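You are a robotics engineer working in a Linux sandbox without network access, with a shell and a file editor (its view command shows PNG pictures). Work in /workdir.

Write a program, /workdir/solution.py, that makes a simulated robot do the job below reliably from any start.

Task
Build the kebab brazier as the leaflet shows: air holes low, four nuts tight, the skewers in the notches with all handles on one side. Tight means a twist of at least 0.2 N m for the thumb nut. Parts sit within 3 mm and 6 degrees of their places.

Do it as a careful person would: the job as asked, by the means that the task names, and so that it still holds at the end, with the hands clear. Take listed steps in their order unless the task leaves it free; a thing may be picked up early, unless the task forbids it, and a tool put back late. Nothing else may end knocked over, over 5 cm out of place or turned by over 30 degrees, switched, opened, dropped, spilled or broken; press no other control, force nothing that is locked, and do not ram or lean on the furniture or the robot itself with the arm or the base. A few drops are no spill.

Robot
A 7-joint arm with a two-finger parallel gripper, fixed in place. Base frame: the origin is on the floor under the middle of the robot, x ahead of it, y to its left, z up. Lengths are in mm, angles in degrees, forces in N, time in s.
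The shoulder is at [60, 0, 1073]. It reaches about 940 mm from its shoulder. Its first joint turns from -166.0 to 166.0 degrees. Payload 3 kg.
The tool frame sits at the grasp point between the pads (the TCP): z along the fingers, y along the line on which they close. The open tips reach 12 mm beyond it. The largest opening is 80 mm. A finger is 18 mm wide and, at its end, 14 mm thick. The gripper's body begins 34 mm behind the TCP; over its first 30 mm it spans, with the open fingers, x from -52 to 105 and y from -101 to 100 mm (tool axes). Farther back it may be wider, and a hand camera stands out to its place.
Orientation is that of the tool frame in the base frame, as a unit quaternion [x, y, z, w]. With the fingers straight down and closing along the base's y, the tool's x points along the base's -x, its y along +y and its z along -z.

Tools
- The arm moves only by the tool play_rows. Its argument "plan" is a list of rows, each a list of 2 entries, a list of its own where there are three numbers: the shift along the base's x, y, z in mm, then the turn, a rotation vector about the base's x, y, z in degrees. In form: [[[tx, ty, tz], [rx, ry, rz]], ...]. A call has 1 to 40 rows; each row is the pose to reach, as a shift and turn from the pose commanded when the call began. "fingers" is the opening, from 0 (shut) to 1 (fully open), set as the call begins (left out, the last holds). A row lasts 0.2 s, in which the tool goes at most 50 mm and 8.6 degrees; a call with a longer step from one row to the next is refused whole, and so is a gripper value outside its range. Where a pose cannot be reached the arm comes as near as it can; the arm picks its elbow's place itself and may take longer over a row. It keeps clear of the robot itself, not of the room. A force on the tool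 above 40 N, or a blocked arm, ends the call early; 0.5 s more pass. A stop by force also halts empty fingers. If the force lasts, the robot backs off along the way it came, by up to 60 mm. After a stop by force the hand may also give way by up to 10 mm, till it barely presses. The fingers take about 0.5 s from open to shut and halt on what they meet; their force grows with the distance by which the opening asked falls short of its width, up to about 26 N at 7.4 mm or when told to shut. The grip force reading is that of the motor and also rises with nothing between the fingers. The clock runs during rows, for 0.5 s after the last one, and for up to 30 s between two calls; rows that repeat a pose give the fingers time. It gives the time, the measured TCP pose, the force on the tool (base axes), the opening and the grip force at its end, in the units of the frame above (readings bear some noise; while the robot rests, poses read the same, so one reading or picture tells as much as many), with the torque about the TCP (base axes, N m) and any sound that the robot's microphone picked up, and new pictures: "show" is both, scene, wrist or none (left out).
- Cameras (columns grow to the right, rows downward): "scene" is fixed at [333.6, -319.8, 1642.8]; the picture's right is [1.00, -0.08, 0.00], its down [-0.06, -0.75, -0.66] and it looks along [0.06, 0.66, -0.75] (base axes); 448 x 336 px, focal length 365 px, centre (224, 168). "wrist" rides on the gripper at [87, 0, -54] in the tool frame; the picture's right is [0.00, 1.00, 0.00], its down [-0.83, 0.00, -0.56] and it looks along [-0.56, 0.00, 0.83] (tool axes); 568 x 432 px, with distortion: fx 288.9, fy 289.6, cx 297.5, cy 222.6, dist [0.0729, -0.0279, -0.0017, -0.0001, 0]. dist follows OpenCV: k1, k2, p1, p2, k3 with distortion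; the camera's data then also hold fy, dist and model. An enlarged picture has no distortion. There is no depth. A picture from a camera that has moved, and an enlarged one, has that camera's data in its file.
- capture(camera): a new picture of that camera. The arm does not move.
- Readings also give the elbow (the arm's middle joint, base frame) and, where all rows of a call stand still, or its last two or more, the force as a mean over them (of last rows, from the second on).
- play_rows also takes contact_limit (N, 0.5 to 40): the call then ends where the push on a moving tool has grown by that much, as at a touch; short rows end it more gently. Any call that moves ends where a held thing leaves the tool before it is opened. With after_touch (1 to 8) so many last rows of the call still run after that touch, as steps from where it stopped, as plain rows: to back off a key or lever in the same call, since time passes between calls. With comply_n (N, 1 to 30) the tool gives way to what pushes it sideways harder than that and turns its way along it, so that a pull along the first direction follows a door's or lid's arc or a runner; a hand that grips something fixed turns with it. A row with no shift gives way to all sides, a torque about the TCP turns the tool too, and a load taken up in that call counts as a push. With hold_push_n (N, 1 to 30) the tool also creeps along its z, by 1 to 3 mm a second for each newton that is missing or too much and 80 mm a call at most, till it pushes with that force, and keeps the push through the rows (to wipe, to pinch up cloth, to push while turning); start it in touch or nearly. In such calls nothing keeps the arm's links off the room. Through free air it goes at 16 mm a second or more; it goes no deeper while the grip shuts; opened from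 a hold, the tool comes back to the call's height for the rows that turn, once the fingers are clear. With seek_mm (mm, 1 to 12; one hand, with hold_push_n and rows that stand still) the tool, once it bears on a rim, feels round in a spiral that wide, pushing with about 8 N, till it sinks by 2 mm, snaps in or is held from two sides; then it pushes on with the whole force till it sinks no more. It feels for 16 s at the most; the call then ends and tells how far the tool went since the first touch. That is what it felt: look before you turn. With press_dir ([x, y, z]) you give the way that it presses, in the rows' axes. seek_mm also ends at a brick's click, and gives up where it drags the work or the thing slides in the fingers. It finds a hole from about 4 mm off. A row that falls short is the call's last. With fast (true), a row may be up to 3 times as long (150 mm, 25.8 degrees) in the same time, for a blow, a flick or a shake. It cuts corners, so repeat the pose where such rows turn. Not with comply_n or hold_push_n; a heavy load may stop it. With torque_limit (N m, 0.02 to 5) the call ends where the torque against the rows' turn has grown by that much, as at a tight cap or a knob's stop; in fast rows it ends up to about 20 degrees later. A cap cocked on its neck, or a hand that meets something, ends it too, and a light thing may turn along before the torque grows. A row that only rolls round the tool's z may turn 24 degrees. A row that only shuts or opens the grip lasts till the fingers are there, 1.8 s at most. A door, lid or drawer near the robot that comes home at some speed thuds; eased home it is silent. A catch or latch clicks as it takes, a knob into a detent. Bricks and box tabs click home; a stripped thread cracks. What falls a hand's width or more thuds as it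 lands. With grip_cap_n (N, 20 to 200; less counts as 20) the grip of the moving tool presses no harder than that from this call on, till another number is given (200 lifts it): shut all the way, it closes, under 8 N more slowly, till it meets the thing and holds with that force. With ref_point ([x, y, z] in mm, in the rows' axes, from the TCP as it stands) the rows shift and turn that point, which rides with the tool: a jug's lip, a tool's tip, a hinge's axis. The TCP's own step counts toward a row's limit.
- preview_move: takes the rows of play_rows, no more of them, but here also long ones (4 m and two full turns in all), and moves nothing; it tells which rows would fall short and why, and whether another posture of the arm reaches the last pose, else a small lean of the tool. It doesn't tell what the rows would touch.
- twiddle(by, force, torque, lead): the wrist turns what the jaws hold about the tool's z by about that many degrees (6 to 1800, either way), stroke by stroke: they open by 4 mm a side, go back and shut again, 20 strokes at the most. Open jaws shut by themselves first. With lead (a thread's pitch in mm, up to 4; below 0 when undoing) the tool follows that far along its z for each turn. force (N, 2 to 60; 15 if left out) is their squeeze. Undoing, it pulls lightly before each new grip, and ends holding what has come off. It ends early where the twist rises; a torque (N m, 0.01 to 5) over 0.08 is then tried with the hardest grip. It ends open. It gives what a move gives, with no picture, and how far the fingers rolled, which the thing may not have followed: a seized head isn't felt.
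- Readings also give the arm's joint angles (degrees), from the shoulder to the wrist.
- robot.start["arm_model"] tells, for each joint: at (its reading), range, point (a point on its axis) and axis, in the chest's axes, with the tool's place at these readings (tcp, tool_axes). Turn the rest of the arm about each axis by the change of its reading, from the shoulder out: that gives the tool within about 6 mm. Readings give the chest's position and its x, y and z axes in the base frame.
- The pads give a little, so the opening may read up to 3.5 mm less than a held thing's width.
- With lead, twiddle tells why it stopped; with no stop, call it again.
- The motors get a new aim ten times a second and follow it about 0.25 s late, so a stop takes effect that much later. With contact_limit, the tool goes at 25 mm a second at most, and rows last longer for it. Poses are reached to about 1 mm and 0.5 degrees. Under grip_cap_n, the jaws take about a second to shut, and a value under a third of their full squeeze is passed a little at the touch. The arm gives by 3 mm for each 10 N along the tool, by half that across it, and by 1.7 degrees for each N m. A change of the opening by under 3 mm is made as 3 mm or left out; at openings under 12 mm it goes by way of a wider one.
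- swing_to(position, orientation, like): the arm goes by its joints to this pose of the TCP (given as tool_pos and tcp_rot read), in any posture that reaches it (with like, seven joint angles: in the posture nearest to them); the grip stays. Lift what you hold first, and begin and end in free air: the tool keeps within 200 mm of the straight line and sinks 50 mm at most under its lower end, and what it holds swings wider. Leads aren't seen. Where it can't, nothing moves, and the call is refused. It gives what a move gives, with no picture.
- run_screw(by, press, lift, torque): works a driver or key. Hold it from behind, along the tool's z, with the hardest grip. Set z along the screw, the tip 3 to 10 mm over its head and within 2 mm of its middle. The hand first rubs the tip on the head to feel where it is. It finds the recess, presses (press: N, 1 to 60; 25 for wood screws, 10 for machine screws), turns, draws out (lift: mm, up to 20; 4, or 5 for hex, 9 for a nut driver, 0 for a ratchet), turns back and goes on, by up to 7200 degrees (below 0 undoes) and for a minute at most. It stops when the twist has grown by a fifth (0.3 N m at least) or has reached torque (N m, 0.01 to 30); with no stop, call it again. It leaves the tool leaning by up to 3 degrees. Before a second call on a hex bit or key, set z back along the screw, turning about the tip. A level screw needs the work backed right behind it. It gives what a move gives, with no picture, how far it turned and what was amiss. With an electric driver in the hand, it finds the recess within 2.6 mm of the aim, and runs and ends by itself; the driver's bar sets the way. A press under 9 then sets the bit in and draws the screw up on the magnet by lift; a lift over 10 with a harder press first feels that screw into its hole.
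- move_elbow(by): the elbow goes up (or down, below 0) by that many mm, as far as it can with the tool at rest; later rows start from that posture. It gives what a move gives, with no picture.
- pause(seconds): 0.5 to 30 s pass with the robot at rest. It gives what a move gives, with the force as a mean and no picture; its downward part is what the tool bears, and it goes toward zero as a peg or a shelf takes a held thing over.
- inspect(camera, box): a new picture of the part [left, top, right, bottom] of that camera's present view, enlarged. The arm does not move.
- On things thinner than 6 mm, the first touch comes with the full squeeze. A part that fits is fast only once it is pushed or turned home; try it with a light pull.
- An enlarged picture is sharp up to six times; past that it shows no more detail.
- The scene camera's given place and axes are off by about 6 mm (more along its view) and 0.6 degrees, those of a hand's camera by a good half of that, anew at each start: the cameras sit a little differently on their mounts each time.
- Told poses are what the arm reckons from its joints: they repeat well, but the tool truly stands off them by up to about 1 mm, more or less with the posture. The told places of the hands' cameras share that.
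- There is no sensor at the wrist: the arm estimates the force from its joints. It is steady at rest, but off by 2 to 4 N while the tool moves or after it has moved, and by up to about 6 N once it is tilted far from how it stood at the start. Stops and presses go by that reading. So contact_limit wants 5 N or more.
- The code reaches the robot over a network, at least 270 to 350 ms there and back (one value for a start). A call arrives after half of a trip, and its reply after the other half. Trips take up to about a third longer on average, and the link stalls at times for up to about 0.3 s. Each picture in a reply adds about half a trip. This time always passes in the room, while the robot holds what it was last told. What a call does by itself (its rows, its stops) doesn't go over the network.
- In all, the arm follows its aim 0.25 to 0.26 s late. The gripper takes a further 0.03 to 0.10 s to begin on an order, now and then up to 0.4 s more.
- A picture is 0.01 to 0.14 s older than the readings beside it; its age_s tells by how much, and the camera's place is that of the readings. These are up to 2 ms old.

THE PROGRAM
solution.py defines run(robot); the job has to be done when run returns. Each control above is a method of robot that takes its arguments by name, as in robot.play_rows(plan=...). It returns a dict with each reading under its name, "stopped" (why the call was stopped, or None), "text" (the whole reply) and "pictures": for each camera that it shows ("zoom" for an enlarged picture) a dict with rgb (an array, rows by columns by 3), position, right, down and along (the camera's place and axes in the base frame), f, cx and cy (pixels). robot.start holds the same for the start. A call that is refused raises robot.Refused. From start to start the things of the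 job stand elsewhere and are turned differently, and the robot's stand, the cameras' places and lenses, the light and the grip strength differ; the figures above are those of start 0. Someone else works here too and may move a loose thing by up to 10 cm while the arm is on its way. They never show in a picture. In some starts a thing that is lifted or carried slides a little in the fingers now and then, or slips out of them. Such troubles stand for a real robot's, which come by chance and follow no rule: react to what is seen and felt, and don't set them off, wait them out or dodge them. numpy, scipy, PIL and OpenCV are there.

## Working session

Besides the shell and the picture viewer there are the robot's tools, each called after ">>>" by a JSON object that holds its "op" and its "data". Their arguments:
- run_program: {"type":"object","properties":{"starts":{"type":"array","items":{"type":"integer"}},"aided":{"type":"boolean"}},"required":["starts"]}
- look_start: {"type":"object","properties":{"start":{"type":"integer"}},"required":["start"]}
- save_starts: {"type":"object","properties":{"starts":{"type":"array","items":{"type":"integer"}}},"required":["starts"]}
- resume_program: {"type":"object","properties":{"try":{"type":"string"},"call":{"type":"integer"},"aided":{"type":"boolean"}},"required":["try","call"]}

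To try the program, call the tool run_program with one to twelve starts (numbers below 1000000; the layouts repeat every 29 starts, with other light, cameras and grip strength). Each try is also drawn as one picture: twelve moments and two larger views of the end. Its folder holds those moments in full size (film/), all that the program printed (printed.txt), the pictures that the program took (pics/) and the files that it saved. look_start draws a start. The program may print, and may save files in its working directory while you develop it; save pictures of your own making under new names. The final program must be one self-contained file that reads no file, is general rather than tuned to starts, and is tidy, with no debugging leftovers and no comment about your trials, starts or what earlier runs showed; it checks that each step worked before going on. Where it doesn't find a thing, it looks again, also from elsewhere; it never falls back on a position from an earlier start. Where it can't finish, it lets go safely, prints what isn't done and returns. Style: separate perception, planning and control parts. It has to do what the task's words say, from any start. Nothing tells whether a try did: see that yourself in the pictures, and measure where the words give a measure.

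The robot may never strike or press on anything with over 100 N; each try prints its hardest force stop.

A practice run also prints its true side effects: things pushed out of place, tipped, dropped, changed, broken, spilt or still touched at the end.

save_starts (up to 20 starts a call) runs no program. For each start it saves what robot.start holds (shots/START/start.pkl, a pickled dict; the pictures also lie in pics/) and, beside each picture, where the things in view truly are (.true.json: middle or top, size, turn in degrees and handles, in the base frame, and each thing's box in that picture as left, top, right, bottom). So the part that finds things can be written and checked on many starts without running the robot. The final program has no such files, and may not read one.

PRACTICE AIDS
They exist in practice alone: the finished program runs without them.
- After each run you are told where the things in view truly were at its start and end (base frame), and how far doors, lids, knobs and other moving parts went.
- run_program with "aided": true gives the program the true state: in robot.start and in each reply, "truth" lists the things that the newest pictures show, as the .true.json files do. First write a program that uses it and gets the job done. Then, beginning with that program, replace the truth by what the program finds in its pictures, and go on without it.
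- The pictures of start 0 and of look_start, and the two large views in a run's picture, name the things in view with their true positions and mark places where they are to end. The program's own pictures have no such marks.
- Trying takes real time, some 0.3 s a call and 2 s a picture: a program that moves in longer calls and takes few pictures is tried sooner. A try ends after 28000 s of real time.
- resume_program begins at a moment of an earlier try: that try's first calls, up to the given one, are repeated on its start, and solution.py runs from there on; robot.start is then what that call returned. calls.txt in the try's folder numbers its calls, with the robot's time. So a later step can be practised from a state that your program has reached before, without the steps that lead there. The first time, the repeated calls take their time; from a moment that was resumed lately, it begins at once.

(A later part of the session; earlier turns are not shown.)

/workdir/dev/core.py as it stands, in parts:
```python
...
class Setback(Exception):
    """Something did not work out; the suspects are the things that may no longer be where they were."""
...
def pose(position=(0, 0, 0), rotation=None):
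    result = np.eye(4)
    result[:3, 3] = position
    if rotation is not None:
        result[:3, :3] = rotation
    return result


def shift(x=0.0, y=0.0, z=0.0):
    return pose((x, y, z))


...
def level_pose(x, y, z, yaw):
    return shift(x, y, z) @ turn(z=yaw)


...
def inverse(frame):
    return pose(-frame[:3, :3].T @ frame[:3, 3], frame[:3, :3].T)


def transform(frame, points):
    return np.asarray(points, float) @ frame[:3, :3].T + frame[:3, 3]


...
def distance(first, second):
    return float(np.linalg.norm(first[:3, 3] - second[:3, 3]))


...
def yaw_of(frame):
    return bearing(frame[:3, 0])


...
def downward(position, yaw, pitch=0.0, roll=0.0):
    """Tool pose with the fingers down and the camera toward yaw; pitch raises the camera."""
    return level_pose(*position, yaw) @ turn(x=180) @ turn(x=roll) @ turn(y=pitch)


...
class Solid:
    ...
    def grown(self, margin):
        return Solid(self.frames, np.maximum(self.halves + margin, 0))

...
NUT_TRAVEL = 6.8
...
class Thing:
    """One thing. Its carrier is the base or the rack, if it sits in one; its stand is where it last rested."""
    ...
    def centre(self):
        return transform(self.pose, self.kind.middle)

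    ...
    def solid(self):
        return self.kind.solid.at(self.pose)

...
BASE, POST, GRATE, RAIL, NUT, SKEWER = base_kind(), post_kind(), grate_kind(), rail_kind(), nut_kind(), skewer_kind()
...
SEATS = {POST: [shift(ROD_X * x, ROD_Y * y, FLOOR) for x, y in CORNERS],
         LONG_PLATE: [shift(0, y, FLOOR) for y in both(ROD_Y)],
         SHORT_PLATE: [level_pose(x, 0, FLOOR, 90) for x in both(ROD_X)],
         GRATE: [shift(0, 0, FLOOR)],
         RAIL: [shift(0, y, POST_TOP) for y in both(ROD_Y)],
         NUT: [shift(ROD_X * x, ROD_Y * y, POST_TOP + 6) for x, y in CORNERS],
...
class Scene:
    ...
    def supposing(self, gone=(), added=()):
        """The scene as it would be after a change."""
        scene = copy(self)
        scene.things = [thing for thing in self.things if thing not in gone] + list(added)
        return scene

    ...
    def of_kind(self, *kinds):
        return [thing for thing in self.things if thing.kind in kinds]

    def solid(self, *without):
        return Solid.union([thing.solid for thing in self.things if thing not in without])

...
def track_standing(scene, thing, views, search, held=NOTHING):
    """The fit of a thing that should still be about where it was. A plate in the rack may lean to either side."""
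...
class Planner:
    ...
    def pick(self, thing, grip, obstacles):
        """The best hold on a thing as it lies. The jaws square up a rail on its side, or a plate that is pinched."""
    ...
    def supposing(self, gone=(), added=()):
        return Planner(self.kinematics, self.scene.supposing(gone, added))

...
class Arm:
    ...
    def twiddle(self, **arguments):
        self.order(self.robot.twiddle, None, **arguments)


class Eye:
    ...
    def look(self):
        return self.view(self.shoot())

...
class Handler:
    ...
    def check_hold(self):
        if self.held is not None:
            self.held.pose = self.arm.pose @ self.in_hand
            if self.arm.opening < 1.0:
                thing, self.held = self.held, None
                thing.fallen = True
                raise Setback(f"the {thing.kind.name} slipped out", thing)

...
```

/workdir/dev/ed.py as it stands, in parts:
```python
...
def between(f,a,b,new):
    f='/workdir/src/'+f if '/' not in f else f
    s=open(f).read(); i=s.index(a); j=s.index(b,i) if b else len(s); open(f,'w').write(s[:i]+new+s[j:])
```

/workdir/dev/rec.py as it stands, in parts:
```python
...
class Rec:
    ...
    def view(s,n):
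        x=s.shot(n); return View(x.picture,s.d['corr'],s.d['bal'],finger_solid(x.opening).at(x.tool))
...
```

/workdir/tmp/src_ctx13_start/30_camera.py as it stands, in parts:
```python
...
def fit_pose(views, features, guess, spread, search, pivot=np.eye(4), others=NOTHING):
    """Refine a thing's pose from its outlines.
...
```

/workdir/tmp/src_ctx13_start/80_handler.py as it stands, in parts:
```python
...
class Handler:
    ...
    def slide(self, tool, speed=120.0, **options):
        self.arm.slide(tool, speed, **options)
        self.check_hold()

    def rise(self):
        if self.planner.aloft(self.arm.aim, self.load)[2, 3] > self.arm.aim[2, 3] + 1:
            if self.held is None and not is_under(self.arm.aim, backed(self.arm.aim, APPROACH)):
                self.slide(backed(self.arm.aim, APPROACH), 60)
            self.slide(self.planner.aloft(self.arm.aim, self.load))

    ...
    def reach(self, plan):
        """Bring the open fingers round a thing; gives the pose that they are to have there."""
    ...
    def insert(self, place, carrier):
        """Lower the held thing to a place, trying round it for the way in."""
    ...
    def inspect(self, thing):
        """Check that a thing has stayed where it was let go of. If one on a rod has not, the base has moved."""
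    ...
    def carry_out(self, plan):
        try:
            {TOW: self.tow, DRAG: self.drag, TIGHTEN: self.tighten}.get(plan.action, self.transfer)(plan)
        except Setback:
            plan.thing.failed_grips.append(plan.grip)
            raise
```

```bash
cd /workdir && ls runs/049_start134 | head -30; grep -n "twiddle" runs/049_start134/calls.txt | head; for f in $(grep -l "does not catch\|does not come tight" runs/*/out.txt); do echo == $f; grep -B12 -A3 "does not catch\|does not come tight" $f | grep "twiddle\|SETBACK\|lower\|feel" | cut -c1-140; done
```

```text
calls.txt
film
film.png
out.txt
pics
printed.txt
rec.pkl
solution.py
state119.pkl
state139.pkl
state159.pkl
state181.pkl
state203.pkl
state225.pkl
state247.pkl
state269.pkl
state289.pkl
state318.pkl
state346.pkl
state367.pkl
state378.pkl
state388.pkl
state39.pkl
state401.pkl
state411.pkl
state431.pkl
state445.pkl
state465.pkl
state477.pkl
state497.pkl
375:375 773.5 s twiddle
377:377 843.0 s twiddle
409:409 910.3 s twiddle
439:439 1014.5 s twiddle
441:441 1083.5 s twiddle
443:443 1103.8 s twiddle
473:473 1208.7 s twiddle
475:475 1292.7 s twiddle
525:525 1433.3 s twiddle
527:527 1520.8 s twiddle
== runs/037_start33/out.txt
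1183   feel [-0.4, -1.0, 0.0]  it sank and bears again, or is held from two sides; 
1263   twiddle {'by': 1800, 'lead': 1, 'torque': 0.3} rolled 1120.0 z 121.9 None
1327   twiddle {'by': 1800, 'lead': 1, 'torque': 0.3} rolled 900.0 z 122.2 None
1392   twiddle {'by': 1800, 'lead': 1, 'torque': 0.3} rolled 900.0 z 124.2 None
1456   twiddle {'by': 1800, 'lead': 1, 'torque': 0.3} rolled 900.0 z 124.5 None
1521   twiddle {'by': 1800, 'lead': 1, 'torque': 0.25} rolled 900.0 z 126.4 None
1586   twiddle {'by': 1800, 'lead': 1, 'torque': 0.22} rolled 900.0 z 128.8 None
1588 SETBACK #448 a nut does not come tight [array([-115.,  -55.,   99.])]
1694   twiddle {'by': 1800, 'lead': 1, 'torque': 0.3} rolled 1120.0 z 122.5 None
1759   twiddle {'by': 1800, 'lead': 1, 'torque': 0.3} rolled 900.0 z 123.6 None
1824   twiddle {'by': 1800, 'lead': 1, 'torque': 0.3} rolled 900.0 z 124.9 None
1889   twiddle {'by': 1800, 'lead': 1, 'torque': 0.3} rolled 900.0 z 124.9 None
1953   twiddle {'by': 1800, 'lead': 1, 'torque': 0.25} rolled 900.0 z 125.2 None
2018   twiddle {'by': 1800, 'lead': 1, 'torque': 0.22} rolled 900.0 z 127.2 None
2021 SETBACK #481 a nut does not come tight [array([-115.,  -55.,   99.])]
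2127   twiddle {'by': 1800, 'lead': 1, 'torque': 0.3} rolled 1120.0 z 120.9 None
2192   twiddle {'by': 1800, 'lead': 1, 'torque': 0.3} rolled 900.0 z 122.6 None
2256   twiddle {'by': 1800, 'lead': 1, 'torque': 0.3} rolled 900.0 z 123.3 None
2321   twiddle {'by': 1800, 'lead': 1, 'torque': 0.3} rolled 900.0 z 124.1 None
2385   twiddle {'by': 1800, 'lead': 1, 'torque': 0.25} rolled 900.0 z 125.1 None
2450   twiddle {'by': 1800, 'lead': 1, 'torque': 0.22} rolled 900.0 z 126.4 None
2452 SETBACK #514 a nut does not come tight [array([-115.,  -55.,   99.])]
2560   twiddle {'by': 1800, 'lead': 1, 'torque': 0.3} rolled 1120.0 z 122.4 None
2624   twiddle {'by': 1800, 'lead': 1, 'torque': 0.3} rolled 900.0 z 123.8 None
2689   twiddle {'by': 1800, 'lead': 1, 'torque': 0.3} rolled 900.0 z 125.2 None
2754   twiddle {'by': 1800, 'lead': 1, 'torque': 0.3} rolled 900.0 z 126.5 None
2818   twiddle {'by': 1800, 'lead': 1, 'torque': 0.25} rolled 900.0 z 128.0 None
2883   twiddle {'by': 1800, 'lead': 1, 'torque': 0.22} rolled 900.0 z 129.2 None
2886 SETBACK #547 a nut does not come tight [array([-115.,  -55.,   99.])]
2991   twiddle {'by': 1800, 'lead': 1, 'torque': 0.3} rolled 1120.0 z 122.0 None
3056   twiddle {'by': 1800, 'lead': 1, 'torque': 0.3} rolled 900.0 z 122.9 None
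3120   twiddle {'by': 1800, 'lead': 1, 'torque': 0.3} rolled 900.0 z 124.3 None
3185   twiddle {'by': 1800, 'lead': 1, 'torque': 0.3} rolled 900.0 z 125.7 None
3250   twiddle {'by': 1800, 'lead': 1, 'torque': 0.25} rolled 900.0 z 126.4 None
3314   twiddle {'by': 1800, 'lead': 1, 'torque': 0.22} rolled 900.0 z 127.2 None
3317 SETBACK #580 a nut does not come tight [array([-115.,  -55.,   99.])]
3422   twiddle {'by': 1800, 'lead': 1, 'torque': 0.3} rolled 1120.0 z 122.2 None
3487   twiddle {'by': 1800, 'lead': 1, 'torque': 0.3} rolled 900.0 z 122.6 None
3551   twiddle {'by': 1800, 'lead': 1, 'torque': 0.3} rolled 900.0 z 123.3 None
3616   twiddle {'by': 1800, 'lead': 1, 'torque': 0.3} rolled 900.0 z 124.1 None
3681   twiddle {'by': 1800, 'lead': 1, 'torque': 0.25} rolled 900.0 z 126.7 None
3746   twiddle {'by': 1800, 'lead': 1, 'torque': 0.22} rolled 900.0 z 126.6 None
3748 SETBACK #613 a nut does not come tight [array([-115.,  -55.,   99.])]
3853   twiddle {'by': 1800, 'lead': 1, 'torque': 0.3} rolled 1120.0 z 122.2 None
3918   twiddle {'by': 1800, 'lead': 1, 'torque': 0.3} rolled 900.0 z 122.6 None
3982   twiddle {'by': 1800, 'lead': 1, 'torque': 0.3} rolled 900.0 z 123.4 None
4046   twiddle {'by': 1800, 'lead': 1, 'torque': 0.3} rolled 900.0 z 124.7 None
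4111   twiddle {'by': 1800, 'lead': 1, 'torque': 0.25} rolled 900.0 z 126.4 None
4176   twiddle {'by': 1800, 'lead': 1, 'torque': 0.22} rolled 900.0 z 127.1 None
4178 SETBACK #646 a nut does not come tight [array([-115.,  -55.,   99.])]
4284   twiddle {'by': 1800, 'lead': 1, 'torque': 0.3} rolled 1120.0 z 122.2 None
4348   twiddle {'by': 1800, 'lead': 1, 'torque': 0.3} rolled 900.0 z 123.6 None
4412   twiddle {'by': 1800, 'lead': 1, 'torque': 0.3} rolled 900.0 z 124.5 None
4477   twiddle {'by': 1800, 'lead': 1, 'torque': 0.3} rolled 900.0 z 125.7 None
4542   twiddle {'by': 1800, 'lead': 1, 'torque': 0.25} rolled 900.0 z 126.9 None
4607   twiddle {'by': 1800, 'lead': 1, 'torque': 0.22} rolled 900.0 z 127.3 None
4609 SETBACK #679 a nut does not come tight [array([-115.,  -55.,   99.])]
4714   twiddle {'by': 1800, 'lead': 1, 'torque': 0.3} rolled 1120.0 z 121.0 None
4778   twiddle {'by': 1800, 'lead': 1, 'torque': 0.3} rolled 900.0 z 123.2 None
4843   twiddle {'by': 1800, 'lead': 1, 'torque': 0.3} rolled 900.0 z 123.1 None
4907   twiddle {'by': 1800, 'lead': 1, 'torque': 0.3} rolled 900.0 z 123.9 None
4972   twiddle {'by': 1800, 'lead': 1, 'torque': 0.25} rolled 900.0 z 124.3 None
5037   twiddle {'by': 1800, 'lead': 1, 'torque': 0.22} rolled 900.0 z 125.5 None
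5039 SETBACK #712 a nut does not come tight [array([-115.,  -55.,   99.])]
5144   twiddle {'by': 1800, 'lead': 1, 'torque': 0.3} rolled 1120.0 z 121.7 None
5209   twiddle {'by': 1800, 'lead': 1, 'torque': 0.3} rolled 900.0 z 121.7 None
5273   twiddle {'by': 1800, 'lead': 1, 'torque': 0.3} rolled 900.0 z 123.9 None
5338   twiddle {'by': 1800, 'lead': 1, 'torque': 0.3} rolled 900.0 z 124.9 None
5403   twiddle {'by': 1800, 'lead': 1, 'torque': 0.25} rolled 900.0 z 126.4 None
5469   twiddle {'by': 1800, 'lead': 1, 'torque': 0.22} rolled 900.0 z 127.7 None
5471 SETBACK #745 a nut does not come tight [array([-115.,  -55.,   99.])]
5576   twiddle {'by': 1800, 'lead': 1, 'torque': 0.3} rolled 1120.0 z 121.3 None
5641   twiddle {'by': 1800, 'lead': 1, 'torque': 0.3} rolled 900.0 z 122.6 None
5706   twiddle {'by': 1800, 'lead': 1, 'torque': 0.3} rolled 900.0 z 123.3 None
5770   twiddle {'by': 1800, 'lead': 1, 'torque': 0.3} rolled 900.0 z 125.5 None
5835   twiddle {'by': 1800, 'lead': 1, 'torque': 0.25} rolled 900.0 z 128.0 None
5900   twiddle {'by': 1800, 'lead': 1, 'torque': 0.22} rolled 900.0 z 128.7 None
5902 SETBACK #778 a nut does not come tight [array([-115.,  -55.,   99.])]
== runs/049_start134/out.txt
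 697   lower 6 gap 12.1 F [ 1.1 -0.7  0. ] o 25.1 stopped in row 4: the force on
 702   feel [0.0, -0.1, -0.1]  it sank and bears again, or is held from two sides; 
 774   twiddle {'by': 1800, 'lead': 1, 'torque': 0.3} rolled 1100.0 z 120.0 None
 843   twiddle {'by': 1800, 'lead': 1, 'torque': 0.3} rolled 1070.0 z 120.0 None
 844 SETBACK #378 a nut does not catch on its thread []
```

```bash
cd /workdir && for f in runs/0{37,38,39,40,41,42,49}_*/out.txt; do awk -v f=${f:5:12} '/PLAN/{plan=$4" "$5" "$6" "$7" "$8" "$9} /grasped/{g=$1} /slipped out/{ $2="";$3=""; s=$0; t=$1-g; getline; while(($0 !~ /FOUND|LOST/) && (getline)>0){}; $1=""; print f, t"s", substr(s,1,80), "|", substr($0,1,60)}' $f; done 2>/dev/null | sed 's/slipped out//; s/array//; s/  */ /g' | cut -c1-170
```

```text
037_start31/ 2s 543 the nut [([ -87., -192., 35.])] | FOUND nut [ -92. -190. 13.] tilt 0 None
037_start31/ 5s 1254 the nut [([ 320., -156., 149.])] | FOUND nut [ 336. -167. 13.] tilt 0 None
037_start38/ 6s 98 the post [([-113., 49., 168.])] | FOUND post [-101. 2. 31.] tilt 89 None ERR [ 0.2 -0.9 1.8] 
037_start38/ 2s 528 the short plate [([-393., 37., 57.])] | FOUND short plate [-392. 31. 35.] tilt 0 None ERR [-1.4 -3.
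039_start62/ 5s 181 the post [([-109., 82., 168.])] | FOUND post [-141. 94. 11.] tilt 90 None ERR [ 0.2 -0.7 0.3]
039_start62/ 4s 222 the post [([-150., -143., 167.])] | FOUND post [-161. -187. 11.] tilt 90 None ERR [ 1. -0. 0.3]
039_start62/ 8s 335 the post [([ -9., -158., 122.])] | LOST ['post'] [([493.0, 163.0, 771.0], 0), ([520.0, 734.0, 
039_start74/ 2s 77 the post [([ 62., 117., 53.])] | FOUND post [ 63. 118. 31.] tilt 0 None ERR [ 0.4 -0.1 0.7] 
039_start74/ 2s 245 the post [([ 182., -181., 53.])] | FOUND post [ 181. -179. 31.] tilt 0 None ERR [0.3 0.3 0.7] 
039_start74/ 2s 292 the post [([ 180., -179., 53.])] | FOUND post [ 183. -180. 31.] tilt 0 None ERR [ 0.6 -0.6 0.7
039_start74/ 2s 337 the post [([ 183., -181., 53.])] | FOUND post [ 183. -182. 31.] tilt 0 None ERR [ 0.3 -0.2 0.7
039_start76/ 1s 386 the long plate [([-322., 76., 58.])] | FOUND long plate [-320. 83. 35.] tilt 0 None ERR [ 1.3 1.2 
039_start77/ 6s 172 the post [([-56., -67., 176.])] | FOUND post [ -66. -129. 11.] tilt 90 None ERR [-0.6 -0. -0.
039_start77/ 3s 815 the nut [([ -14., -214., 103.])] | FOUND nut [ -30. -200. 12.] tilt 73 None
039_start77/ 9s 868 the nut [([-184., -220., 117.])] | LOST ['nut'] []
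040_start62/ 6s 590 the rail [([-238., -165., 41.])] | FOUND rail [-271. -168. 9.] tilt 0 None ERR [1. 0.2 0.5] ya
040_start62/ 5s 998 the skewer [([365., -51., 62.])] | FOUND skewer [387. -42. 6.] tilt 2 None ERR [-0.2 0.7 -0.5]
040_start71/ 1s 89 the post [([ 58., -109., 53.])] | FOUND post [ 58. -109. 31.] tilt 0 None ERR [-0. -0.4 -0.3]
040_start71/ 2s 1013 the short plate [([-205., 14., 56.])] | FOUND short plate [-206. 16. 35.] tilt 7 rack ERR [-0.4 -0.
040_start71/ 103s 1993 the short plate [([-206., 11., 65.])] | FOUND short plate [-207. 40. 24.] tilt 92 None ERR [-0.4 -1
040_start73/ 1s 580 the rail [([-310., -223., 31.])] | FOUND rail [-310. -223. 9.] tilt 0 None ERR [-0.3 0.8 0.1] 
040_start73/ 5s 736 the nut [([ -82., -102., 113.])] | FOUND nut [ -72. -115. 13.] tilt 0 None ERR [ -89.7 -149.5 
040_start77/ 5s 654 the nut [([ -20., -159., 67.])] | FOUND nut [ -16. -208. 25.] tilt 169 None
040_start77/ 6s 862 the skewer [([-13., -23., 144.])] | FOUND skewer [ 71. -41. 103.] tilt 3 None ERR [-0.4 -0.2 2.
040_start87/ 5s 429 the rail [([-272., -115., 108.])] | FOUND rail [-288. -143. 9.] tilt 0 None ERR [-0. 0.2 0.4] y
040_start87/ 5s 520 the rail [([-225., -131., 41.])] | FOUND rail [-256. -133. 9.] tilt 0 None ERR [-0. 0.2 0.4] y
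041_start73/ 6s 140 the post [([-113., 53., 166.])] | FOUND post [-96. 33. 49.] tilt 0 None ERR [-0.7 0.5 0.3] ya
041_start73/ 2s 1603 the skewer [([487., -66., 28.])] | FOUND skewer [485. -65. 6.] tilt 2 None ERR [0.2 0.7 0.2] y
041_start76/ 2s 226 the post [([-165., -28., 53.])] | FOUND post [-160. -24. 31.] tilt 0 None ERR [-0.1 -0.5 -1. 
041_start89/ 9s 105 the post [([ 95., 30., 160.])] | FOUND post [46. 95. 25.] tilt 65 None ERR [ 1.2 -0.7 0.8] y
042_start100 5s 450 the rail [([-307., -130., 49.])] | FOUND rail [-337. -146. 9.] tilt 0 None ERR [ 0.3 -0.1 0.3]
042_start100 5s 1254 the nut [([ 22., -129., 62.])] | FOUND nut [ 27. -132. 13.] tilt 0 None
042_start95/ 10s 976 the nut [([-177., -62., 84.])] | FOUND nut [-197. -90. 24.] tilt 175 None
042_start95/ 4s 1602 the skewer [([ 166., -138., 142.])] | FOUND skewer [ 166. -155. 6.] tilt 2 None ERR [0.9 1.2 1.3]
042_start96/ 1s 1076 the nut [([-83., 171., 34.])] | FOUND nut [-84. 171. 13.] tilt 0 None
042_start97/ 3s 255 the long plate [([-328., 85., 100.])] | FOUND long plate [-325. 82. 35.] tilt 6 rack ERR [-2.5 2. -
042_start97/ 6s 465 the grate [([-186., -57., 153.])] | FOUND grate [-234. -45. 38.] tilt 7 None ERR [ 0.1 -0.3 0.4
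042_start97/ 1s 844 the nut [([ 215., -156., 34.])] | FOUND nut [ 215. -156. 13.] tilt 0 None
042_start98/ 5s 102 the post [([ 96., 106., 109.])] | FOUND post [118. 99. 11.] tilt 90 None ERR [-0.3 0.2 0.3] y
042_start98/ 5s 251 the post [([ 110., -142., 76.])] | FOUND post [ 138. -165. 11.] tilt 90 None ERR [-0.5 -0.2 0.
042_start98/ 6s 436 the post [([ -0., -188., 65.])] | FOUND post [ -4. -186. 11.] tilt 90 None ERR [-0.2 -0.7 0.3
042_start98/ 6s 1809 the nut [([ 181., -140., 52.])] | FOUND nut [ 149. -133. 13.] tilt 0 None
049_start132 2s 101 the post [([ 62., 117., 53.])] | FOUND post [ 62. 118. 31.] tilt 0 None ERR [-0.5 -0.4 0.4] 
049_start132 1s 432 the short plate [([-385., 33., 57.])] | FOUND short plate [-385. 30. 35.] tilt 6 rack ERR [-1. -0.3
049_start134 2s 861 the nut [([-111., 56., 129.])] | FOUND nut [-114. 55. 99.] tilt 0 base
049_start149 4s 548 the rail [([-323., -127., 50.])] | FOUND rail [-333. -159. 9.] tilt 0 None ERR [ 0.6 -0.5 -0.4
049_start149 6s 1368 the nut [([-145., -138., 38.])] | FOUND nut [-128. -155. 13.] tilt 180 None
049_start157 1s 139 the post [([ 22., -174., 54.])] | FOUND post [ 22. -174. 31.] tilt 0 None ERR [-0.5 -0. 0. ] 
049_start157 3s 475 the short plate [([-353., 25., 77.])] | FOUND short plate [-346. 24. 35.] tilt 0 rack ERR [ 0.6 -0.
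049_start157 5s 599 the rail [([-265., -131., 68.])] | FOUND rail [-291. -150. 9.] tilt 0 None ERR [0.3 0.4 0. ] y
049_start157 4s 699 the rail [([-264., -185., 60.])] | FOUND rail [-290. -204. 9.] tilt 0 None ERR [ 0.4 -0.4 0. ]
049_start157 6s 1758 the skewer [([ 328., -130., 44.])] | FOUND skewer [ 351. -121. 6.] tilt 2 None ERR [-0.9 -0.1 0.
```

```bash
cd /workdir && python3 - <<'E'
import sys; sys.path.insert(0,'dev')
from ed import *
between('80_handler.py','''    def tighten(self, plan):''','''    def carry_out(''','''    def is_raised(self, seat):
        """Whether a nut looks more as if it stood at the top of its thread than in its seat."""
        views, scene = [self.eye.look()], self.scene.supposing(self.scene.of_kind(NUT))
        high, low = (track_standing(scene, Thing(NUT, shift(z=rise) @ seat), views, 2) for rise in (NUT_TRAVEL, 0))
        return high.count > low.count

    def tighten(self, plan):
        """Screw a nut down till the twist rises; last with less twist, in case the jaws slip before that."""
        nut = plan.thing
        self.reach(plan)
        seat = min((self.scene.base.pose @ each for each in SEATS[NUT]), key=lambda each: distance(each, nut.pose))
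        height, lowest_grip = self.arm.pose[2, 3], (seat @ plan.grip.tool)[2, 3] + 1
        for twist in self.TWISTS:
            self.arm.twiddle(by=1800, lead=1, torque=twist)
            nut.tight = "torque" in (self.arm.stopped or "")
            if nut.tight:
                break
            height = max(height - NUT_TRAVEL / 2, lowest_grip)
            self.slide(downward((*plan.pick.tool[:2, 3], height), yaw_of(self.arm.pose)), 40)
        self.rise()
        if not nut.tight and self.is_raised(seat):
            nut.carrier = None
            raise Setback("a nut does not catch on its thread")
        nut.pose = seat
        if not nut.tight:
            raise Setback("a nut does not come tight", nut)
        self.inspect(nut)

''')
E
grep -H "skewer.*ERR \[ *-\?[0-2]\.[0-9]* *-\?[0-2]\.[0-9]* *-[2-4]\.[0-9]* *\]" runs/0[34]*/out.txt | grep -v inspect | awk '$2>900' | cut -c1-170 | tail -30; cat dev/rec.py
```

```text
runs/037_start38/out.txt:1732   FOUND skewer [414.  12.   2.] tilt 4 None ERR [ 0.2 -2.1 -4. ] yaw 178.9 tilt 4/135
runs/037_start38/out.txt:1757   chk skewer 322/447 [0.1 0.1 0.  0. ] ERR [ 0.3 -2.2 -4. ] yaw 179.0 tilt 4/135
runs/037_start38/out.txt:1757   FOUND skewer [414.  11.   2.] tilt 4 None ERR [ 0.3 -2.2 -4. ] yaw 179.0 tilt 4/135
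runs/037_start38/out.txt:1783   chk skewer 294/451 [-0.1 -0.1 -0.  -0.1] ERR [ 0.2 -2.1 -4. ] yaw 178.9 tilt 4/135
runs/037_start38/out.txt:1783   FOUND skewer [414.  12.   2.] tilt 4 None ERR [ 0.2 -2.1 -4. ] yaw 178.9 tilt 4/135
runs/037_start38/out.txt:1808   chk skewer 306/449 [0.  0.1 0.  0. ] ERR [ 0.2 -2.1 -4. ] yaw 178.9 tilt 4/135
runs/037_start38/out.txt:1808   FOUND skewer [414.  11.   2.] tilt 4 None ERR [ 0.2 -2.1 -4. ] yaw 178.9 tilt 4/135
runs/037_start38/out.txt:1834   chk skewer 301/450 [ 0.1 -0.1  0.  -0. ] ERR [ 0.  -2.1 -4. ] yaw 178.9 tilt 4/135
runs/037_start38/out.txt:1834   FOUND skewer [414.  11.   2.] tilt 4 None ERR [ 0.  -2.1 -4. ] yaw 178.9 tilt 4/135
runs/037_start38/out.txt:1859   chk skewer 303/446 [0.1 0.1 0.  0. ] ERR [ 0.1 -2.3 -4. ] yaw 178.9 tilt 4/135
runs/037_start38/out.txt:1859   FOUND skewer [414.  11.   2.] tilt 4 None ERR [ 0.1 -2.3 -4. ] yaw 178.9 tilt 4/135
runs/037_start38/out.txt:1884   chk skewer 312/447 [-0. -0. -0.  0.] ERR [ 0.1 -2.2 -4. ] yaw 178.9 tilt 4/135
runs/037_start38/out.txt:1884   FOUND skewer [414.  11.   2.] tilt 4 None ERR [ 0.1 -2.2 -4. ] yaw 178.9 tilt 4/135
runs/037_start38/out.txt:1910   chk skewer 320/446 [-0.2  0.2 -0.   0. ] ERR [ 0.3 -2.2 -4. ] yaw 179.0 tilt 4/135
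runs/037_start38/out.txt:1910   FOUND skewer [414.  12.   2.] tilt 4 None ERR [ 0.3 -2.2 -4. ] yaw 179.0 tilt 4/135
runs/037_start38/out.txt:1935   chk skewer 315/451 [ 0.2 -0.2  0.  -0.1] ERR [ 0.1 -2.2 -4. ] yaw 178.9 tilt 4/135
runs/037_start38/out.txt:1935   FOUND skewer [414.  11.   2.] tilt 4 None ERR [ 0.1 -2.2 -4. ] yaw 178.9 tilt 4/135
runs/043_start106/out.txt:1212   chk skewer 455/564 [ 2.  -0.4  0.  -0.2] ERR [-0.1  0.2 -2.2] yaw -0.4 tilt 0/48
runs/043_start106/out.txt:1212   chk skewer 455/564 [ 2.2 -0.9  0.  -0.4] ERR [-0.1  0.2 -2.2] yaw -0.4 tilt 0/48
runs/043_start106/out.txt:1242   see #703 skewer 98/143 [1.4 0.3 0.  0.1] ERR [-0.5  0.5 -2.2] yaw 0.1 tilt 0/44
runs/043_start106/out.txt:1264   see #716 skewer 391/534 [ 0.9 -0.7  0.  -0.5] ERR [ 0.  -0.8 -2.2] yaw -0.4 tilt 0/44
runs/044_start122/out.txt:1799   see #931 skewer 71/108 [ 0.  -1.   0.  -0.3] ERR [-0.7 -1.3 -2.7] yaw 177.8 tilt 0/132
runs/044_start122/out.txt:2070   see #1086 skewer 410/554 [ 2.2 -0.3  0.   0.5] ERR [ 0.1  0.8 -2.7] yaw 178.5 tilt 0/130
import sys; sys.path.insert(0,'/workdir/dev')
from off import *
from PIL import Image
KINDS={k.name:k for k in (BASE,POST,GRATE,RAIL,NUT,SKEWER,LONG_PLATE,SHORT_PLATE,RACK,REST,LEAFLET)}
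NAMES['nut']='thumb nut'
class Rec:
    def __init__(s,run):
        s.dir=f'/workdir/runs/{run}'; s.d=pickle.load(open(s.dir+'/rec.pkl','rb')); s.shots={x['n']:x for x in s.d['shots']}; s.events=s.d['events']
        for e in s.events: e['n']=s.d['shots'][e['shot']]['n']
    def shot(s,n):
        import glob
        x=s.shots[n]; F=sorted((g for g in glob.glob(s.dir+'/pics/*.png') if '/000_' not in g),key=lambda g:int(g.split('/')[-1].split('_')[0])); f=F[len(F)-len(s.shots)+list(s.shots).index(n)]
        return Shot(dict(x['pic'],rgb=np.array(Image.open(f).convert('RGB'))),x['tool'],x['opening'])
    def view(s,n):
        x=s.shot(n); return View(x.picture,s.d['corr'],s.d['bal'],finger_solid(x.opening).at(x.tool))
    def scene(s,e):
        th=[Thing(KINDS[k],p) for k,p,c in e['scene']]; sc=Scene(th[0].pose); sc.things=th; sc.base=th[0]
        for t,(k,p,c) in zip(th,e['scene']): t.carrier=c and [u for u in th if u.kind.name==c][0]
        return sc
def wide(sc,g):
    if len(g)==4: return g
    back=transform(inverse(sc.base.pose),np.c_[g,np.zeros(len(g))])[:,1].max()
    return transform(sc.base.pose,[(-688,back,0),(688,back,0),(688,-263,0),(-688,-263,0)])[:,:2]
def review_case(R,i):
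    r=R.d['reviews'][i]; sc=R.scene(r); sc.ground=wide(sc,r['ground']); sc.lost=[Thing(KINDS[k],p) for k,p in r['lost']]
    k,p,j=r['suspect']; t=sc.things[j] if j is not None else next((x for x in sc.lost if np.allclose(x.pose,p)),None) or Thing(KINDS[k],p)
    if j is None: t.fallen=True
    return sc,[R.view(n) for n in r['shots']],t,[x for n in r['shots'] for x in R.shots[n]['truth'] or []]
def load_state(run,call):
    st=pickle.load(open(f'/workdir/runs/{run}/state{call}.pkl','rb')); start=pickle.load(open(f'/workdir/runs/{run}/rec.pkl','rb'))['start']
    th=[Thing(KINDS[k],p) for k,p,c in st['things']]; sc=Scene(th[0].pose); sc.things=th; sc.base=th[0]; sc.ground=wide(sc,st['ground']); sc.table=st['table']
    for t,(k,p,c) in zip(th,st['things']): t.carrier=c and [u for u in th if u.kind.name==c][0]
    for t,extra in zip(th,st.get('extra',[])): t.__dict__.update(extra)
    return Planner(Kinematics(start),sc)
def plan_view(sc,out='/workdir/tmp/a.png',extra=(),k=1.0):
    pts=np.vstack([t.skin for t in sc.things])[:,:2]; lo=np.minimum(pts.min(0),0)-40; hi=pts.max(0)+40; im=np.full((*((hi-lo)*k).astype(int)[::-1],3),255,np.uint8)
    px=lambda p:np.int32(np.c_[p[:,0]-lo[0],hi[1]-p[:,1]]*k)
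    for r in (500,650,800): cv2.circle(im,tuple(px(np.array([[60,0]]))[0].tolist()),int(r*k),(200,200,200))
    for s,col in [(t.solid,(0,0,255) if t.fallen else (0,0,0)) for t in sc.things]+[(e,(255,0,0)) for e in extra]:
        for c in s.corners(): cv2.polylines(im,[cv2.convexHull(px(c))],True,col)
    if out: cv2.imwrite(out,im)
    return im
def survey_case(run):
    import re
    R=Rec(run); first=int(re.search(r'(?:PLAN|SETBACK) #(\d+)',open(R.dir+'/out.txt').read()).group(1))
    ns=[n for n in R.shots if n<=first]; st=pickle.load(open(f'{R.dir}/state{first}.pkl','rb'))
    truth={}
    for n in ns:
        for t in R.shots[n]['truth'] or []: truth[t['name'],tuple(np.round(t['centre']))]=t
    return R,[R.view(n) for n in ns],st,list(truth.values())
def any_survey(run):
    if run[:3] in('018','019'):
        corr,bal,B,things,st=pickle.load(open(f'/workdir/tmp/scene{run.split("start")[-1]}.pkl','rb'))
        shots=[Shot(*s) for s in pickle.load(open(f'/workdir/runs/{run}/survey.pkl','rb'))['shots']]
        return [View(x.picture,corr,bal,finger_solid(x.opening).at(x.tool)) for x in shots],B,st['truth']
    R,vs,st,T=survey_case(run); return vs,st['things'][0][1],T
```

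```bash
cd /workdir && python3 dev/build.py && cat src/30_camera.py | sed -n 100,219p && cat > tmp/z1.py <<'E'
import sys; sys.path.insert(0,'/workdir/dev')
from rec import *
for run in sys.argv[1:]:
    R=Rec(run); ns=list(R.shots)[-4:]; views=[R.view(n) for n in ns]; e=[e for e in R.events if e.get('scene')][-1]; sc=R.scene(e)
    T=[t for n in ns for t in R.shots[n]['truth'] or [] if t['name']=='short skewer']; out=[]
    for t in sc.of_kind(SKEWER):
        if t.carrier is not sc.base: continue
        f=track_standing(sc,t,views,5); piv=inverse(f.pose)@level_pose(*transform(f.pose,SKEWER.middle),yaw_of(f.pose))
        g=fit_pose(views,SKEWER.details,f.pose,(2,2,3,0,1,1),4,piv,sc.solid(t).grown(-0.5))
        c=transform(g.pose,SKEWER.middle); tt=min(T,key=lambda x:np.linalg.norm(c-x['centre']))
        out.append('%4.1f/%4.1f t%-3s'%(c[2]-t.centre[2],tt['centre'][2]-829,tt.get('tilt')))
    print(run[:3],run[9:],' '.join(out),flush=True)
E
dev/par2.sh tmp/z1.py 043_start106 044_start122 $(ls runs | grep "^049\|^042")
```

```text
built 2799 lines
        marks = np.arange(min(spacing, run[-1]) / 2, run[-1], spacing)
        first = np.clip(np.searchsorted(run, marks) - 1, 0, None)
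        start, end = corners[first], np.roll(corners, -1, 0)[first]
        share = ((marks - run[first]) / np.diff(run)[first])[:, None]
        share = share / end[:, 2:] / (share / end[:, 2:] + (1 - share) / start[:, 2:])
        points.append(start + (end - start) * share)
        normals.append(outwards[index][first])
        owners.append(np.full(len(marks), index))
    points, normals, owners = map(np.concatenate, (points, normals, owners))
    pixels = view.pixels(points)
    keep = sample(view.clear(), pixels[:, None] + normals[:, None] * [[-3], [3]]).min(1, initial=1) > 0.99
    for index, (flat, outward) in enumerate(zip(flats, outwards)):
        keep &= (owners == index) | np.any((pixels + 2.5 * normals) @ outward.T > np.sum(flat * outward, 1), axis=1)
    keep[keep] = ~others.hides(view.position, transform(view.pose, points[keep]), 1.0)
    return transform(inverse(to_camera), points[keep]), pixels[keep], normals[keep]


def find_edges(view, colour, pixels, normals, reach):
    """How far along each normal the colour ends, in pixels; NaN where no edge shows."""
    if not len(pixels):
        return np.zeros(0)
    steps = np.arange(-np.ceil(reach) - 4, np.ceil(reach) + 4.1, 0.5)
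    lines = pixels[:, None] + normals[:, None] * steps[None, :, None]
    if colour is MIRROR:
        slopes = gaussian_filter1d(sample(view.cue(logarithm), lines), 2.0, axis=1, order=1)
        drop = 7.0 * np.linalg.norm(slopes + 1.5 * (slopes - slopes.mean(2, keepdims=True)), axis=2)
    else:
        drop = -6.5 * gaussian_filter1d(sample(view.cue(colour.contrast), lines), 2.0, axis=1, order=1)
    usable = minimum_filter1d(sample(view.clear(), lines), 9, axis=1) > 0.99
    peaks = usable & (np.abs(steps) <= reach) & (drop >= np.roll(drop, 1, 1)) & (drop >= np.roll(drop, -1, 1))
    strength = np.where(peaks, drop, 0) * (1 - 0.4 * np.abs(steps) / reach)
    best = np.clip(strength.argmax(1), 8, len(steps) - 9)
    rows = np.arange(len(best))[:, None]
    found = strength.max(1) > 0.12

    # Colour ratios are not linear in the blur, so the edge itself is placed by plain intensity.
    window = sample(view.rgb, lines)[rows, best[:, None] + np.arange(-8, 9)]
    contrast = unit(window[:, 2:5].mean(1) - window[:, 12:15].mean(1))
    slope = -gaussian_filter1d(np.einsum("nsc,nc->ns", window, contrast), 1.4, axis=1, order=1)
    peak = slope[:, 5:12].argmax(1) + 5
    before, at, after = slope[rows, peak[:, None] + np.arange(-1, 2)].T
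    fraction = np.clip(0.5 * (before - after) / np.minimum(before - 2 * at + after, -1e-6), -1, 1)
    return np.where(found, steps[best] + 0.5 * (peak - 8 + fraction), np.nan)


Edges = namedtuple("Edges", "points pixels normals")


class Fit(namedtuple("Fit", "pose count tried")):
    """A pose, with the number of outline points that agree with it and of those that should show."""

    @property
    def support(self):
        return self.count / max(self.tried, 1)


def merit(fit):
    return fit.count * fit.support ** 2


def match_outline(view, features, frame, reach, others=NOTHING):
    """The edges near the expected outlines, and the number of outline points that were tried."""
    matches, tried = [], 0
    for feature in features:
        points, pixels, normals = outline(view, feature.shape, frame, others)
        offsets = find_edges(view, feature.colour, pixels, normals, reach)
        good = np.isfinite(offsets)
        matches.append((points[good], (pixels + normals * offsets[:, None])[good], normals[good]))
        tried += len(points)
    return Edges(*map(np.vstack, zip(*matches))), tried


def edge_errors(view, to_camera, edges):
    return np.sum((view.pixels(transform(to_camera, edges.points)) - edges.pixels) * edges.normals, axis=1)


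def robust_solve(errors, start, spread, scale, rounds=4):
    """Gauss-Newton with outliers weighted down and a prior of that spread about zero."""
    values = np.array(start, float)
    prior = 1.0 / np.asarray(spread, float) ** 2
    error = errors(values)
    jacobian = np.stack([(errors(values + 0.01 * axis) - error) / 0.01 for axis in np.eye(len(values))], 1)
    for _ in range(rounds):
        weighted = jacobian.T / (1 + (error / scale) ** 2) ** 2 / max(scale, 1.0) ** 2
        values -= np.linalg.solve(weighted @ jacobian + np.diag(prior), weighted @ error + prior * values)
        error = errors(values)
    return values


def fit_pose(views, features, guess, spread, search, pivot=np.eye(4), others=NOTHING):
    """Refine a thing's pose from its outlines.

    spread is the expected error of the guess along and about the axes of pivot (a frame on the
    thing), 0 where it is exact. search is how far off, in mm, the outline may lie at first.
    """
    spread = np.asarray(spread, float)
    free = spread > 0

    def moved(values):
        step = np.zeros(6)
        step[free] = values
        return guess @ pivot @ nudge(step) @ inverse(pivot)

    def errors(values):
        frame = moved(values)
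        return np.concatenate([edge_errors(view, camera @ frame, edges)
                               for view, camera, (edges, _) in zip(views, cameras, matches)])

    cameras = [inverse(view.pose) for view in views]
    grains = [view.pixel_size(transform(guess, pivot[:3, 3])) for view in views]
    finest = min(grains, default=1.0)
    values = np.zeros(free.sum())
    for reach in np.geomspace(max(search / finest, 3.0), 2.5, 2 + int(np.log2(1 + search / finest))):
        matches = [match_outline(view, features, moved(values), max(reach * finest / grain, 2.5), others)
                   for view, grain in zip(views, grains)]
        tried = sum(count for _, count in matches)
        if sum(len(edges.points) for edges, _ in matches) < 6:
            return Fit(guess, 0, tried)
        values = robust_solve(errors, values, spread[free], max(0.55 * reach, 0.8))
    return Fit(moved(values), int(np.sum(np.abs(errors(values)) < max(1.2, 0.7 / finest))), tried)
043 106  1.0/ 0.0 t0    1.3/ 0.0 t0    1.4/ 0.0 t0    1.2/ 0.0 t0    1.1/ 2.0 t44 
042 100 -0.5/ 0.0 t0   -0.3/ 0.0 t0   -0.2/ 0.0 t0   -0.3/ 0.0 t0   -0.2/ 0.0 t0  
042 105  0.9/ 0.0 t0    0.4/ 0.0 t0    0.8/ 0.0 t0    0.9/ 0.0 t0    0.7/ 0.0 t0  
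042 96 -0.1/ 0.0 t0    0.1/ 0.0 t0   -0.0/ 0.0 t0   -0.1/ 0.0 t0   -0.2/ 0.0 t0  
042 98  0.4/ 0.0 t0    0.5/ 0.0 t0    0.5/ 0.0 t0    0.6/ 0.0 t0    0.6/ 0.0 t0  
049 132 -0.5/ 0.0 t0   -0.2/ 0.0 t0   -0.3/ 0.0 t0   -0.2/ 0.0 t0   -0.3/ 0.0 t0  
049 149  0.9/ 0.0 t0    1.3/ 0.0 t0    1.0/ 0.0 t0    0.6/ 0.0 t0    0.9/ 0.0 t0  
049 151 -0.1/ 0.0 t0   -0.0/ 0.0 t0   -0.2/ 0.0 t0   -0.5/ 0.0 t0   -0.7/ 0.0 t0  
049 156 -0.2/ 0.0 t0   -0.3/ 0.0 t0    0.1/ 0.0 t0   -0.3/ 0.0 t0   -0.0/ 0.0 t0  
049 158 -0.1/ 0.0 t0    0.2/ 0.0 t0   -0.1/ 0.0 t0   -0.0/ 0.0 t0   -0.0/ 0.0 t0  
044 122  0.9/ 3.0 t130  0.0/ 0.0 t90   0.1/ 0.0 t0   -0.1/ 0.0 t0   -0.2/ 0.0 t0  
042 102  0.1/ 0.0 t0    0.2/ 0.0 t0    0.3/ 0.0 t0    0.1/ 0.0 t0    0.0/ 0.0 t0  
042 95  0.1/ 0.0 t0    0.3/ 0.0 t0    0.3/ 0.0 t0   -0.0/ 0.0 t0   -0.2/ 0.0 t0  
042 97  0.9/ 0.0 t0    1.0/ 0.0 t0    0.6/ 0.0 t0    0.7/ 0.0 t0    0.5/ 0.0 t0  
042 99  1.8/ 0.0 t0    1.8/ 0.0 t0    1.1/ 0.0 t0    0.6/ 0.0 t0    0.9/ 0.0 t0  
049 134  0.6/ 0.0 t0    1.0/ 0.0 t0    0.7/ 0.0 t0    0.6/ 0.0 t0    0.7/ 0.0 t0  
049 150  0.6/ 0.0 t0    1.0/ 0.0 t0    0.8/ 0.0 t0    0.8/ 0.0 t0    0.7/ 0.0 t0  
049 154  0.8/ 0.0 t0    1.0/ 0.0 t0    0.9/ 0.0 t0    0.8/ 0.0 t0    0.5/ 0.0 t0  
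049 157 -0.1/ 0.0 t0   -0.0/ 0.0 t0   -0.1/ 0.0 t0   -0.1/ 0.0 t0   -0.1/ 0.0 t0  
049 160  0.9/ 0.0 t0    1.3/ 0.0 t0    1.8/ 0.0 t0    1.6/ 0.0 t0    1.3/ 0.0 t0  
```

```bash
cd /workdir && awk '$1>=1100' runs/043_start106/out.txt | grep -v "chk\|base #" | cut -c1-150 | head -50; echo ======; awk '$1>=1640 && $1<=1800' runs/044_start122/out.txt | grep -v "chk\|base #" | cut -c1-150; echo; grep -h -A8 "PLAN.*seat skewer.* w5 " runs/04[0-9]*/out.txt | grep "grasped\|see" | awk '/see/{t=$NF} /grasped/{print t, $NF}' | sort | uniq -c | sort -k2 | head -40
```

```text
1108   lower 6 gap 0.1 F [-2.1 -2.3  0.8] o 14.8 stopped in row 7: the force on
1112   inspect ERR [ 25.7 -27.2  -0.2] yaw 0.4 tilt 0/0
1112   see #626 skewer 116/135 [ 1.   0.   0.  -0.1] ERR [ 0.4  0.5 -0.2] yaw 0.3 tilt 0/0
1112 PLAN #626 seat skewer [311.  39.  24.] -> [ 76. -24.  89.] w5 x5 p-6 r0>p-6 r0 t0 cost 12 open 25.0 18.0
1116   see #629 skewer 145/151 [-1.5  0.2  0.   0. ] ERR [1.1 1.4 0.3] yaw 0.4 tilt 0/0
1119   see #631 skewer 192/202 [ 0.3  0.3  0.  -0. ] ERR [1.1 0.9 0.3] yaw 0.4 tilt 0/0
1124   grasped 4.2
1127 DROP way 13 40
1134 SETBACK #639 the skewer slipped out [array([250.,   1., 154.])]
1154 REVIEW #652 skewer
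1154   seek skewer 397/481
1154   FOUND skewer [249. -28.  20.] tilt 6 None ERR [ 0.1 -0.6  0.2] yaw 6.0 tilt 6/45
1154 PLAN #652 seat skewer [249. -28.  20.] -> [ 76. -24.  89.] w5 x45 p38 r0>p32 r0 t0 cost 38 open 25.0 18.0
1162   see #655 skewer 78/124 [-0.7 -0.1  0.   0.1] ERR [-0.2  0.1  0.2] yaw 6.0 tilt 6/45
1165   see #657 skewer 67/131 [-1.6 -0.5 -0.  -0. ] ERR [-1.2  1.4  0.2] yaw 6.0 tilt 6/45
1170   grasped 5.5
1188   lower 6 gap 0.7 F [ 1.9 -0.5  5.8] o 5.5 
1192   inspect ERR [ 28.2 -25.9  -0.2] yaw 0.9 tilt 0/0
1192   see #671 skewer 87/129 [ 5.3 -1.8  0.   0.3] ERR [ 3.3  1.6 -2.2] yaw 0.2 tilt 0/48
1212 REVIEW #684 skewer
1212   seek skewer 488/569
1212   FOUND skewer [ 77. -21.  90.] tilt 1 None ERR [ 0.2  0.6 -1. ] yaw -0.3 tilt 1/48
1212 PLAN #684 seat skewer [ 77. -21.  90.] -> [ 76. -24.  89.] w16 x-70 p1 r0>p0 r0 t0 cost 3 open 26.0 25.0
1219   see #687 skewer 94/146 [-0.8 -0.3  0.  -0.2] ERR [-0.1 -0.1 -1. ] yaw -0.5 tilt 1/48
1221   see #689 skewer 96/146 [ 0.1 -0.3  0.  -0.2] ERR [ 0.2 -0.3 -1. ] yaw -0.8 tilt 1/48
1227   grasped 14.6
1238   lower 6 gap 1.7 F [-0.1 -1.2  0.4] o 14.6 stopped in row 7: the force on
1242   inspect ERR [ 27.7 -25.7  -0.2] yaw 1.0 tilt 0/0
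1242   see #703 skewer 98/143 [1.4 0.3 0.  0.1] ERR [-0.5  0.5 -2.2] yaw 0.1 tilt 0/44
1264   see #716 nut 90/133 [-1.4 -0.5  0.   0. ] 
1264   see #716 nut 105/152 [-0.5  0.7  0.   0. ] 
1264   see #716 nut 101/145 [ 0.2 -0.6  0.   0. ] 
1264   see #716 nut 108/154 [-0.1  0.3  0.   0. ] 
1264   see #716 skewer 447/555 [ 0.6  0.7  0.  -0.8] ERR [-0.7  0.3 -0.2] yaw 0.2 tilt 0/0
1264   see #716 skewer 462/568 [-0.5  0.6  0.  -0.8] ERR [-0.6 -0.3 -0.2] yaw 0.2 tilt 0/0
1264   see #716 skewer 456/566 [-0.9 -0.   0.  -0.8] ERR [-0.5  0.1 -0.2] yaw 0.2 tilt 0/0
1264   see #716 skewer 486/568 [-1.1  0.3  0.  -0.8] ERR [-0.   0.4 -0.2] yaw 0.2 tilt 0/0
1264   see #716 skewer 391/534 [ 0.9 -0.7  0.  -0.5] ERR [ 0.  -0.8 -2.2] yaw -0.4 tilt 0/44
1264 END cpu 104
======
1663 REVIEW #857 nut
1663   seek nut 106/125
1663   FOUND nut [-179. -162.   12.] tilt 93 None 
1663 PLAN #857 turn nut [-170. -152.   13.] -> [-187. -171.    2.] w26 x-9 p48 r0>p-30 r3 t14 cost 32 open 46.0 39.0
1670   see #860 nut 34/40 [-0.   0.2  1.1 -0.1] 
1673   see #862 nut 59/67 [ 0.   0.2 -0.7  0. ] 
1678   grasped 24.6
1698   held #874 153/168 [ 0.2 -0.1  0.8  0.  -2.4 -0. ] 
1703   lower 6 gap -1.4 F [ 1.3 -0.4  2.2] o 24.6 stopped in row 6: the force on
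1733 REVIEW #892 nut
1733   seek nut 80/106
1733   FOUND nut [-189. -171.   13.] tilt 0 None 
1733 PLAN #892 seat nut [-189. -171.    0.] -> [115. -55.  86.] w26 x0 p0 r0>p0 r0 t0 cost 8 open 46.0 39.0
1739   see #895 nut 35/38 [0.3 0.5 0.  0. ] 
1741   see #897 nut 52/53 [ 0.1 -0.2  0.   0. ] 
1747   grasped 25.0
1760   held #907 111/114 [-0.6 -0.2  0.5 -0.1 -0.1 -0. ] 
1764   lower 6 gap 6.4 F [0.1 0.2 2.8] o 25.0 stopped in row 4: the force on
1768   inspect 
1768   see #912 nut 51/58 [-0.2 -0.1  0.   0. ] 
1768 PLAN #912 tighten nut [115. -55.  92.] -> [115. -55.  92.] w26 x0 p0 r0>p0 r0 t0 cost 0 open 39.0 39.0
1768 PLAN #912 seat skewer [167. -30.   6.] -> [-76. -24.  89.] w16 x-90 p-11 r0>p-13 r0 t0 cost 39 open 31.0 29.0
1773   see #915 skewer 95/117 [-0.7 -0.2  0.  -0. ] ERR [-0.1  0.3 -0.7] yaw -177.9 tilt 2/132
1775   see #917 skewer 84/120 [-0.3  0.3 -0.   0.2] ERR [-0.6  0.3 -0.7] yaw -177.7 tilt 2/132
1781   grasped 14.7
1795   lower 6 gap -0.7 F [0.6 0.1 5.8] o 14.7 
1799   inspect ERR [ -1.4  -0.6 -54.7] yaw 179.1 tilt 0/132
1799   see #931 skewer 71/108 [ 0.  -1.   0.  -0.3] ERR [-0.7 -1.3 -2.7] yaw 177.8 tilt 0/132
1799 PLAN #931 seat skewer [189. -95.   6.] -> [-38. -24.  89.] w16 x-70 p-4 r0>p-6 r0 t0 cost 5 open 36.0 25.0

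      2 0/0 4.2
      5 0/0 4.3
      4 0/0 4.4
      1 2/125 5.9
      1 2/136 5.9
      2 2/15 4.2
      3 2/15 4.3
      1 2/15 4.4
      1 2/2 4.1
      5 2/2 4.2
      1 2/2 4.4
      1 2/25 4.0
      1 2/5 4.3
      1 3/2 4.1
      1 6/45 5.5
      4 9/9 4.3
```

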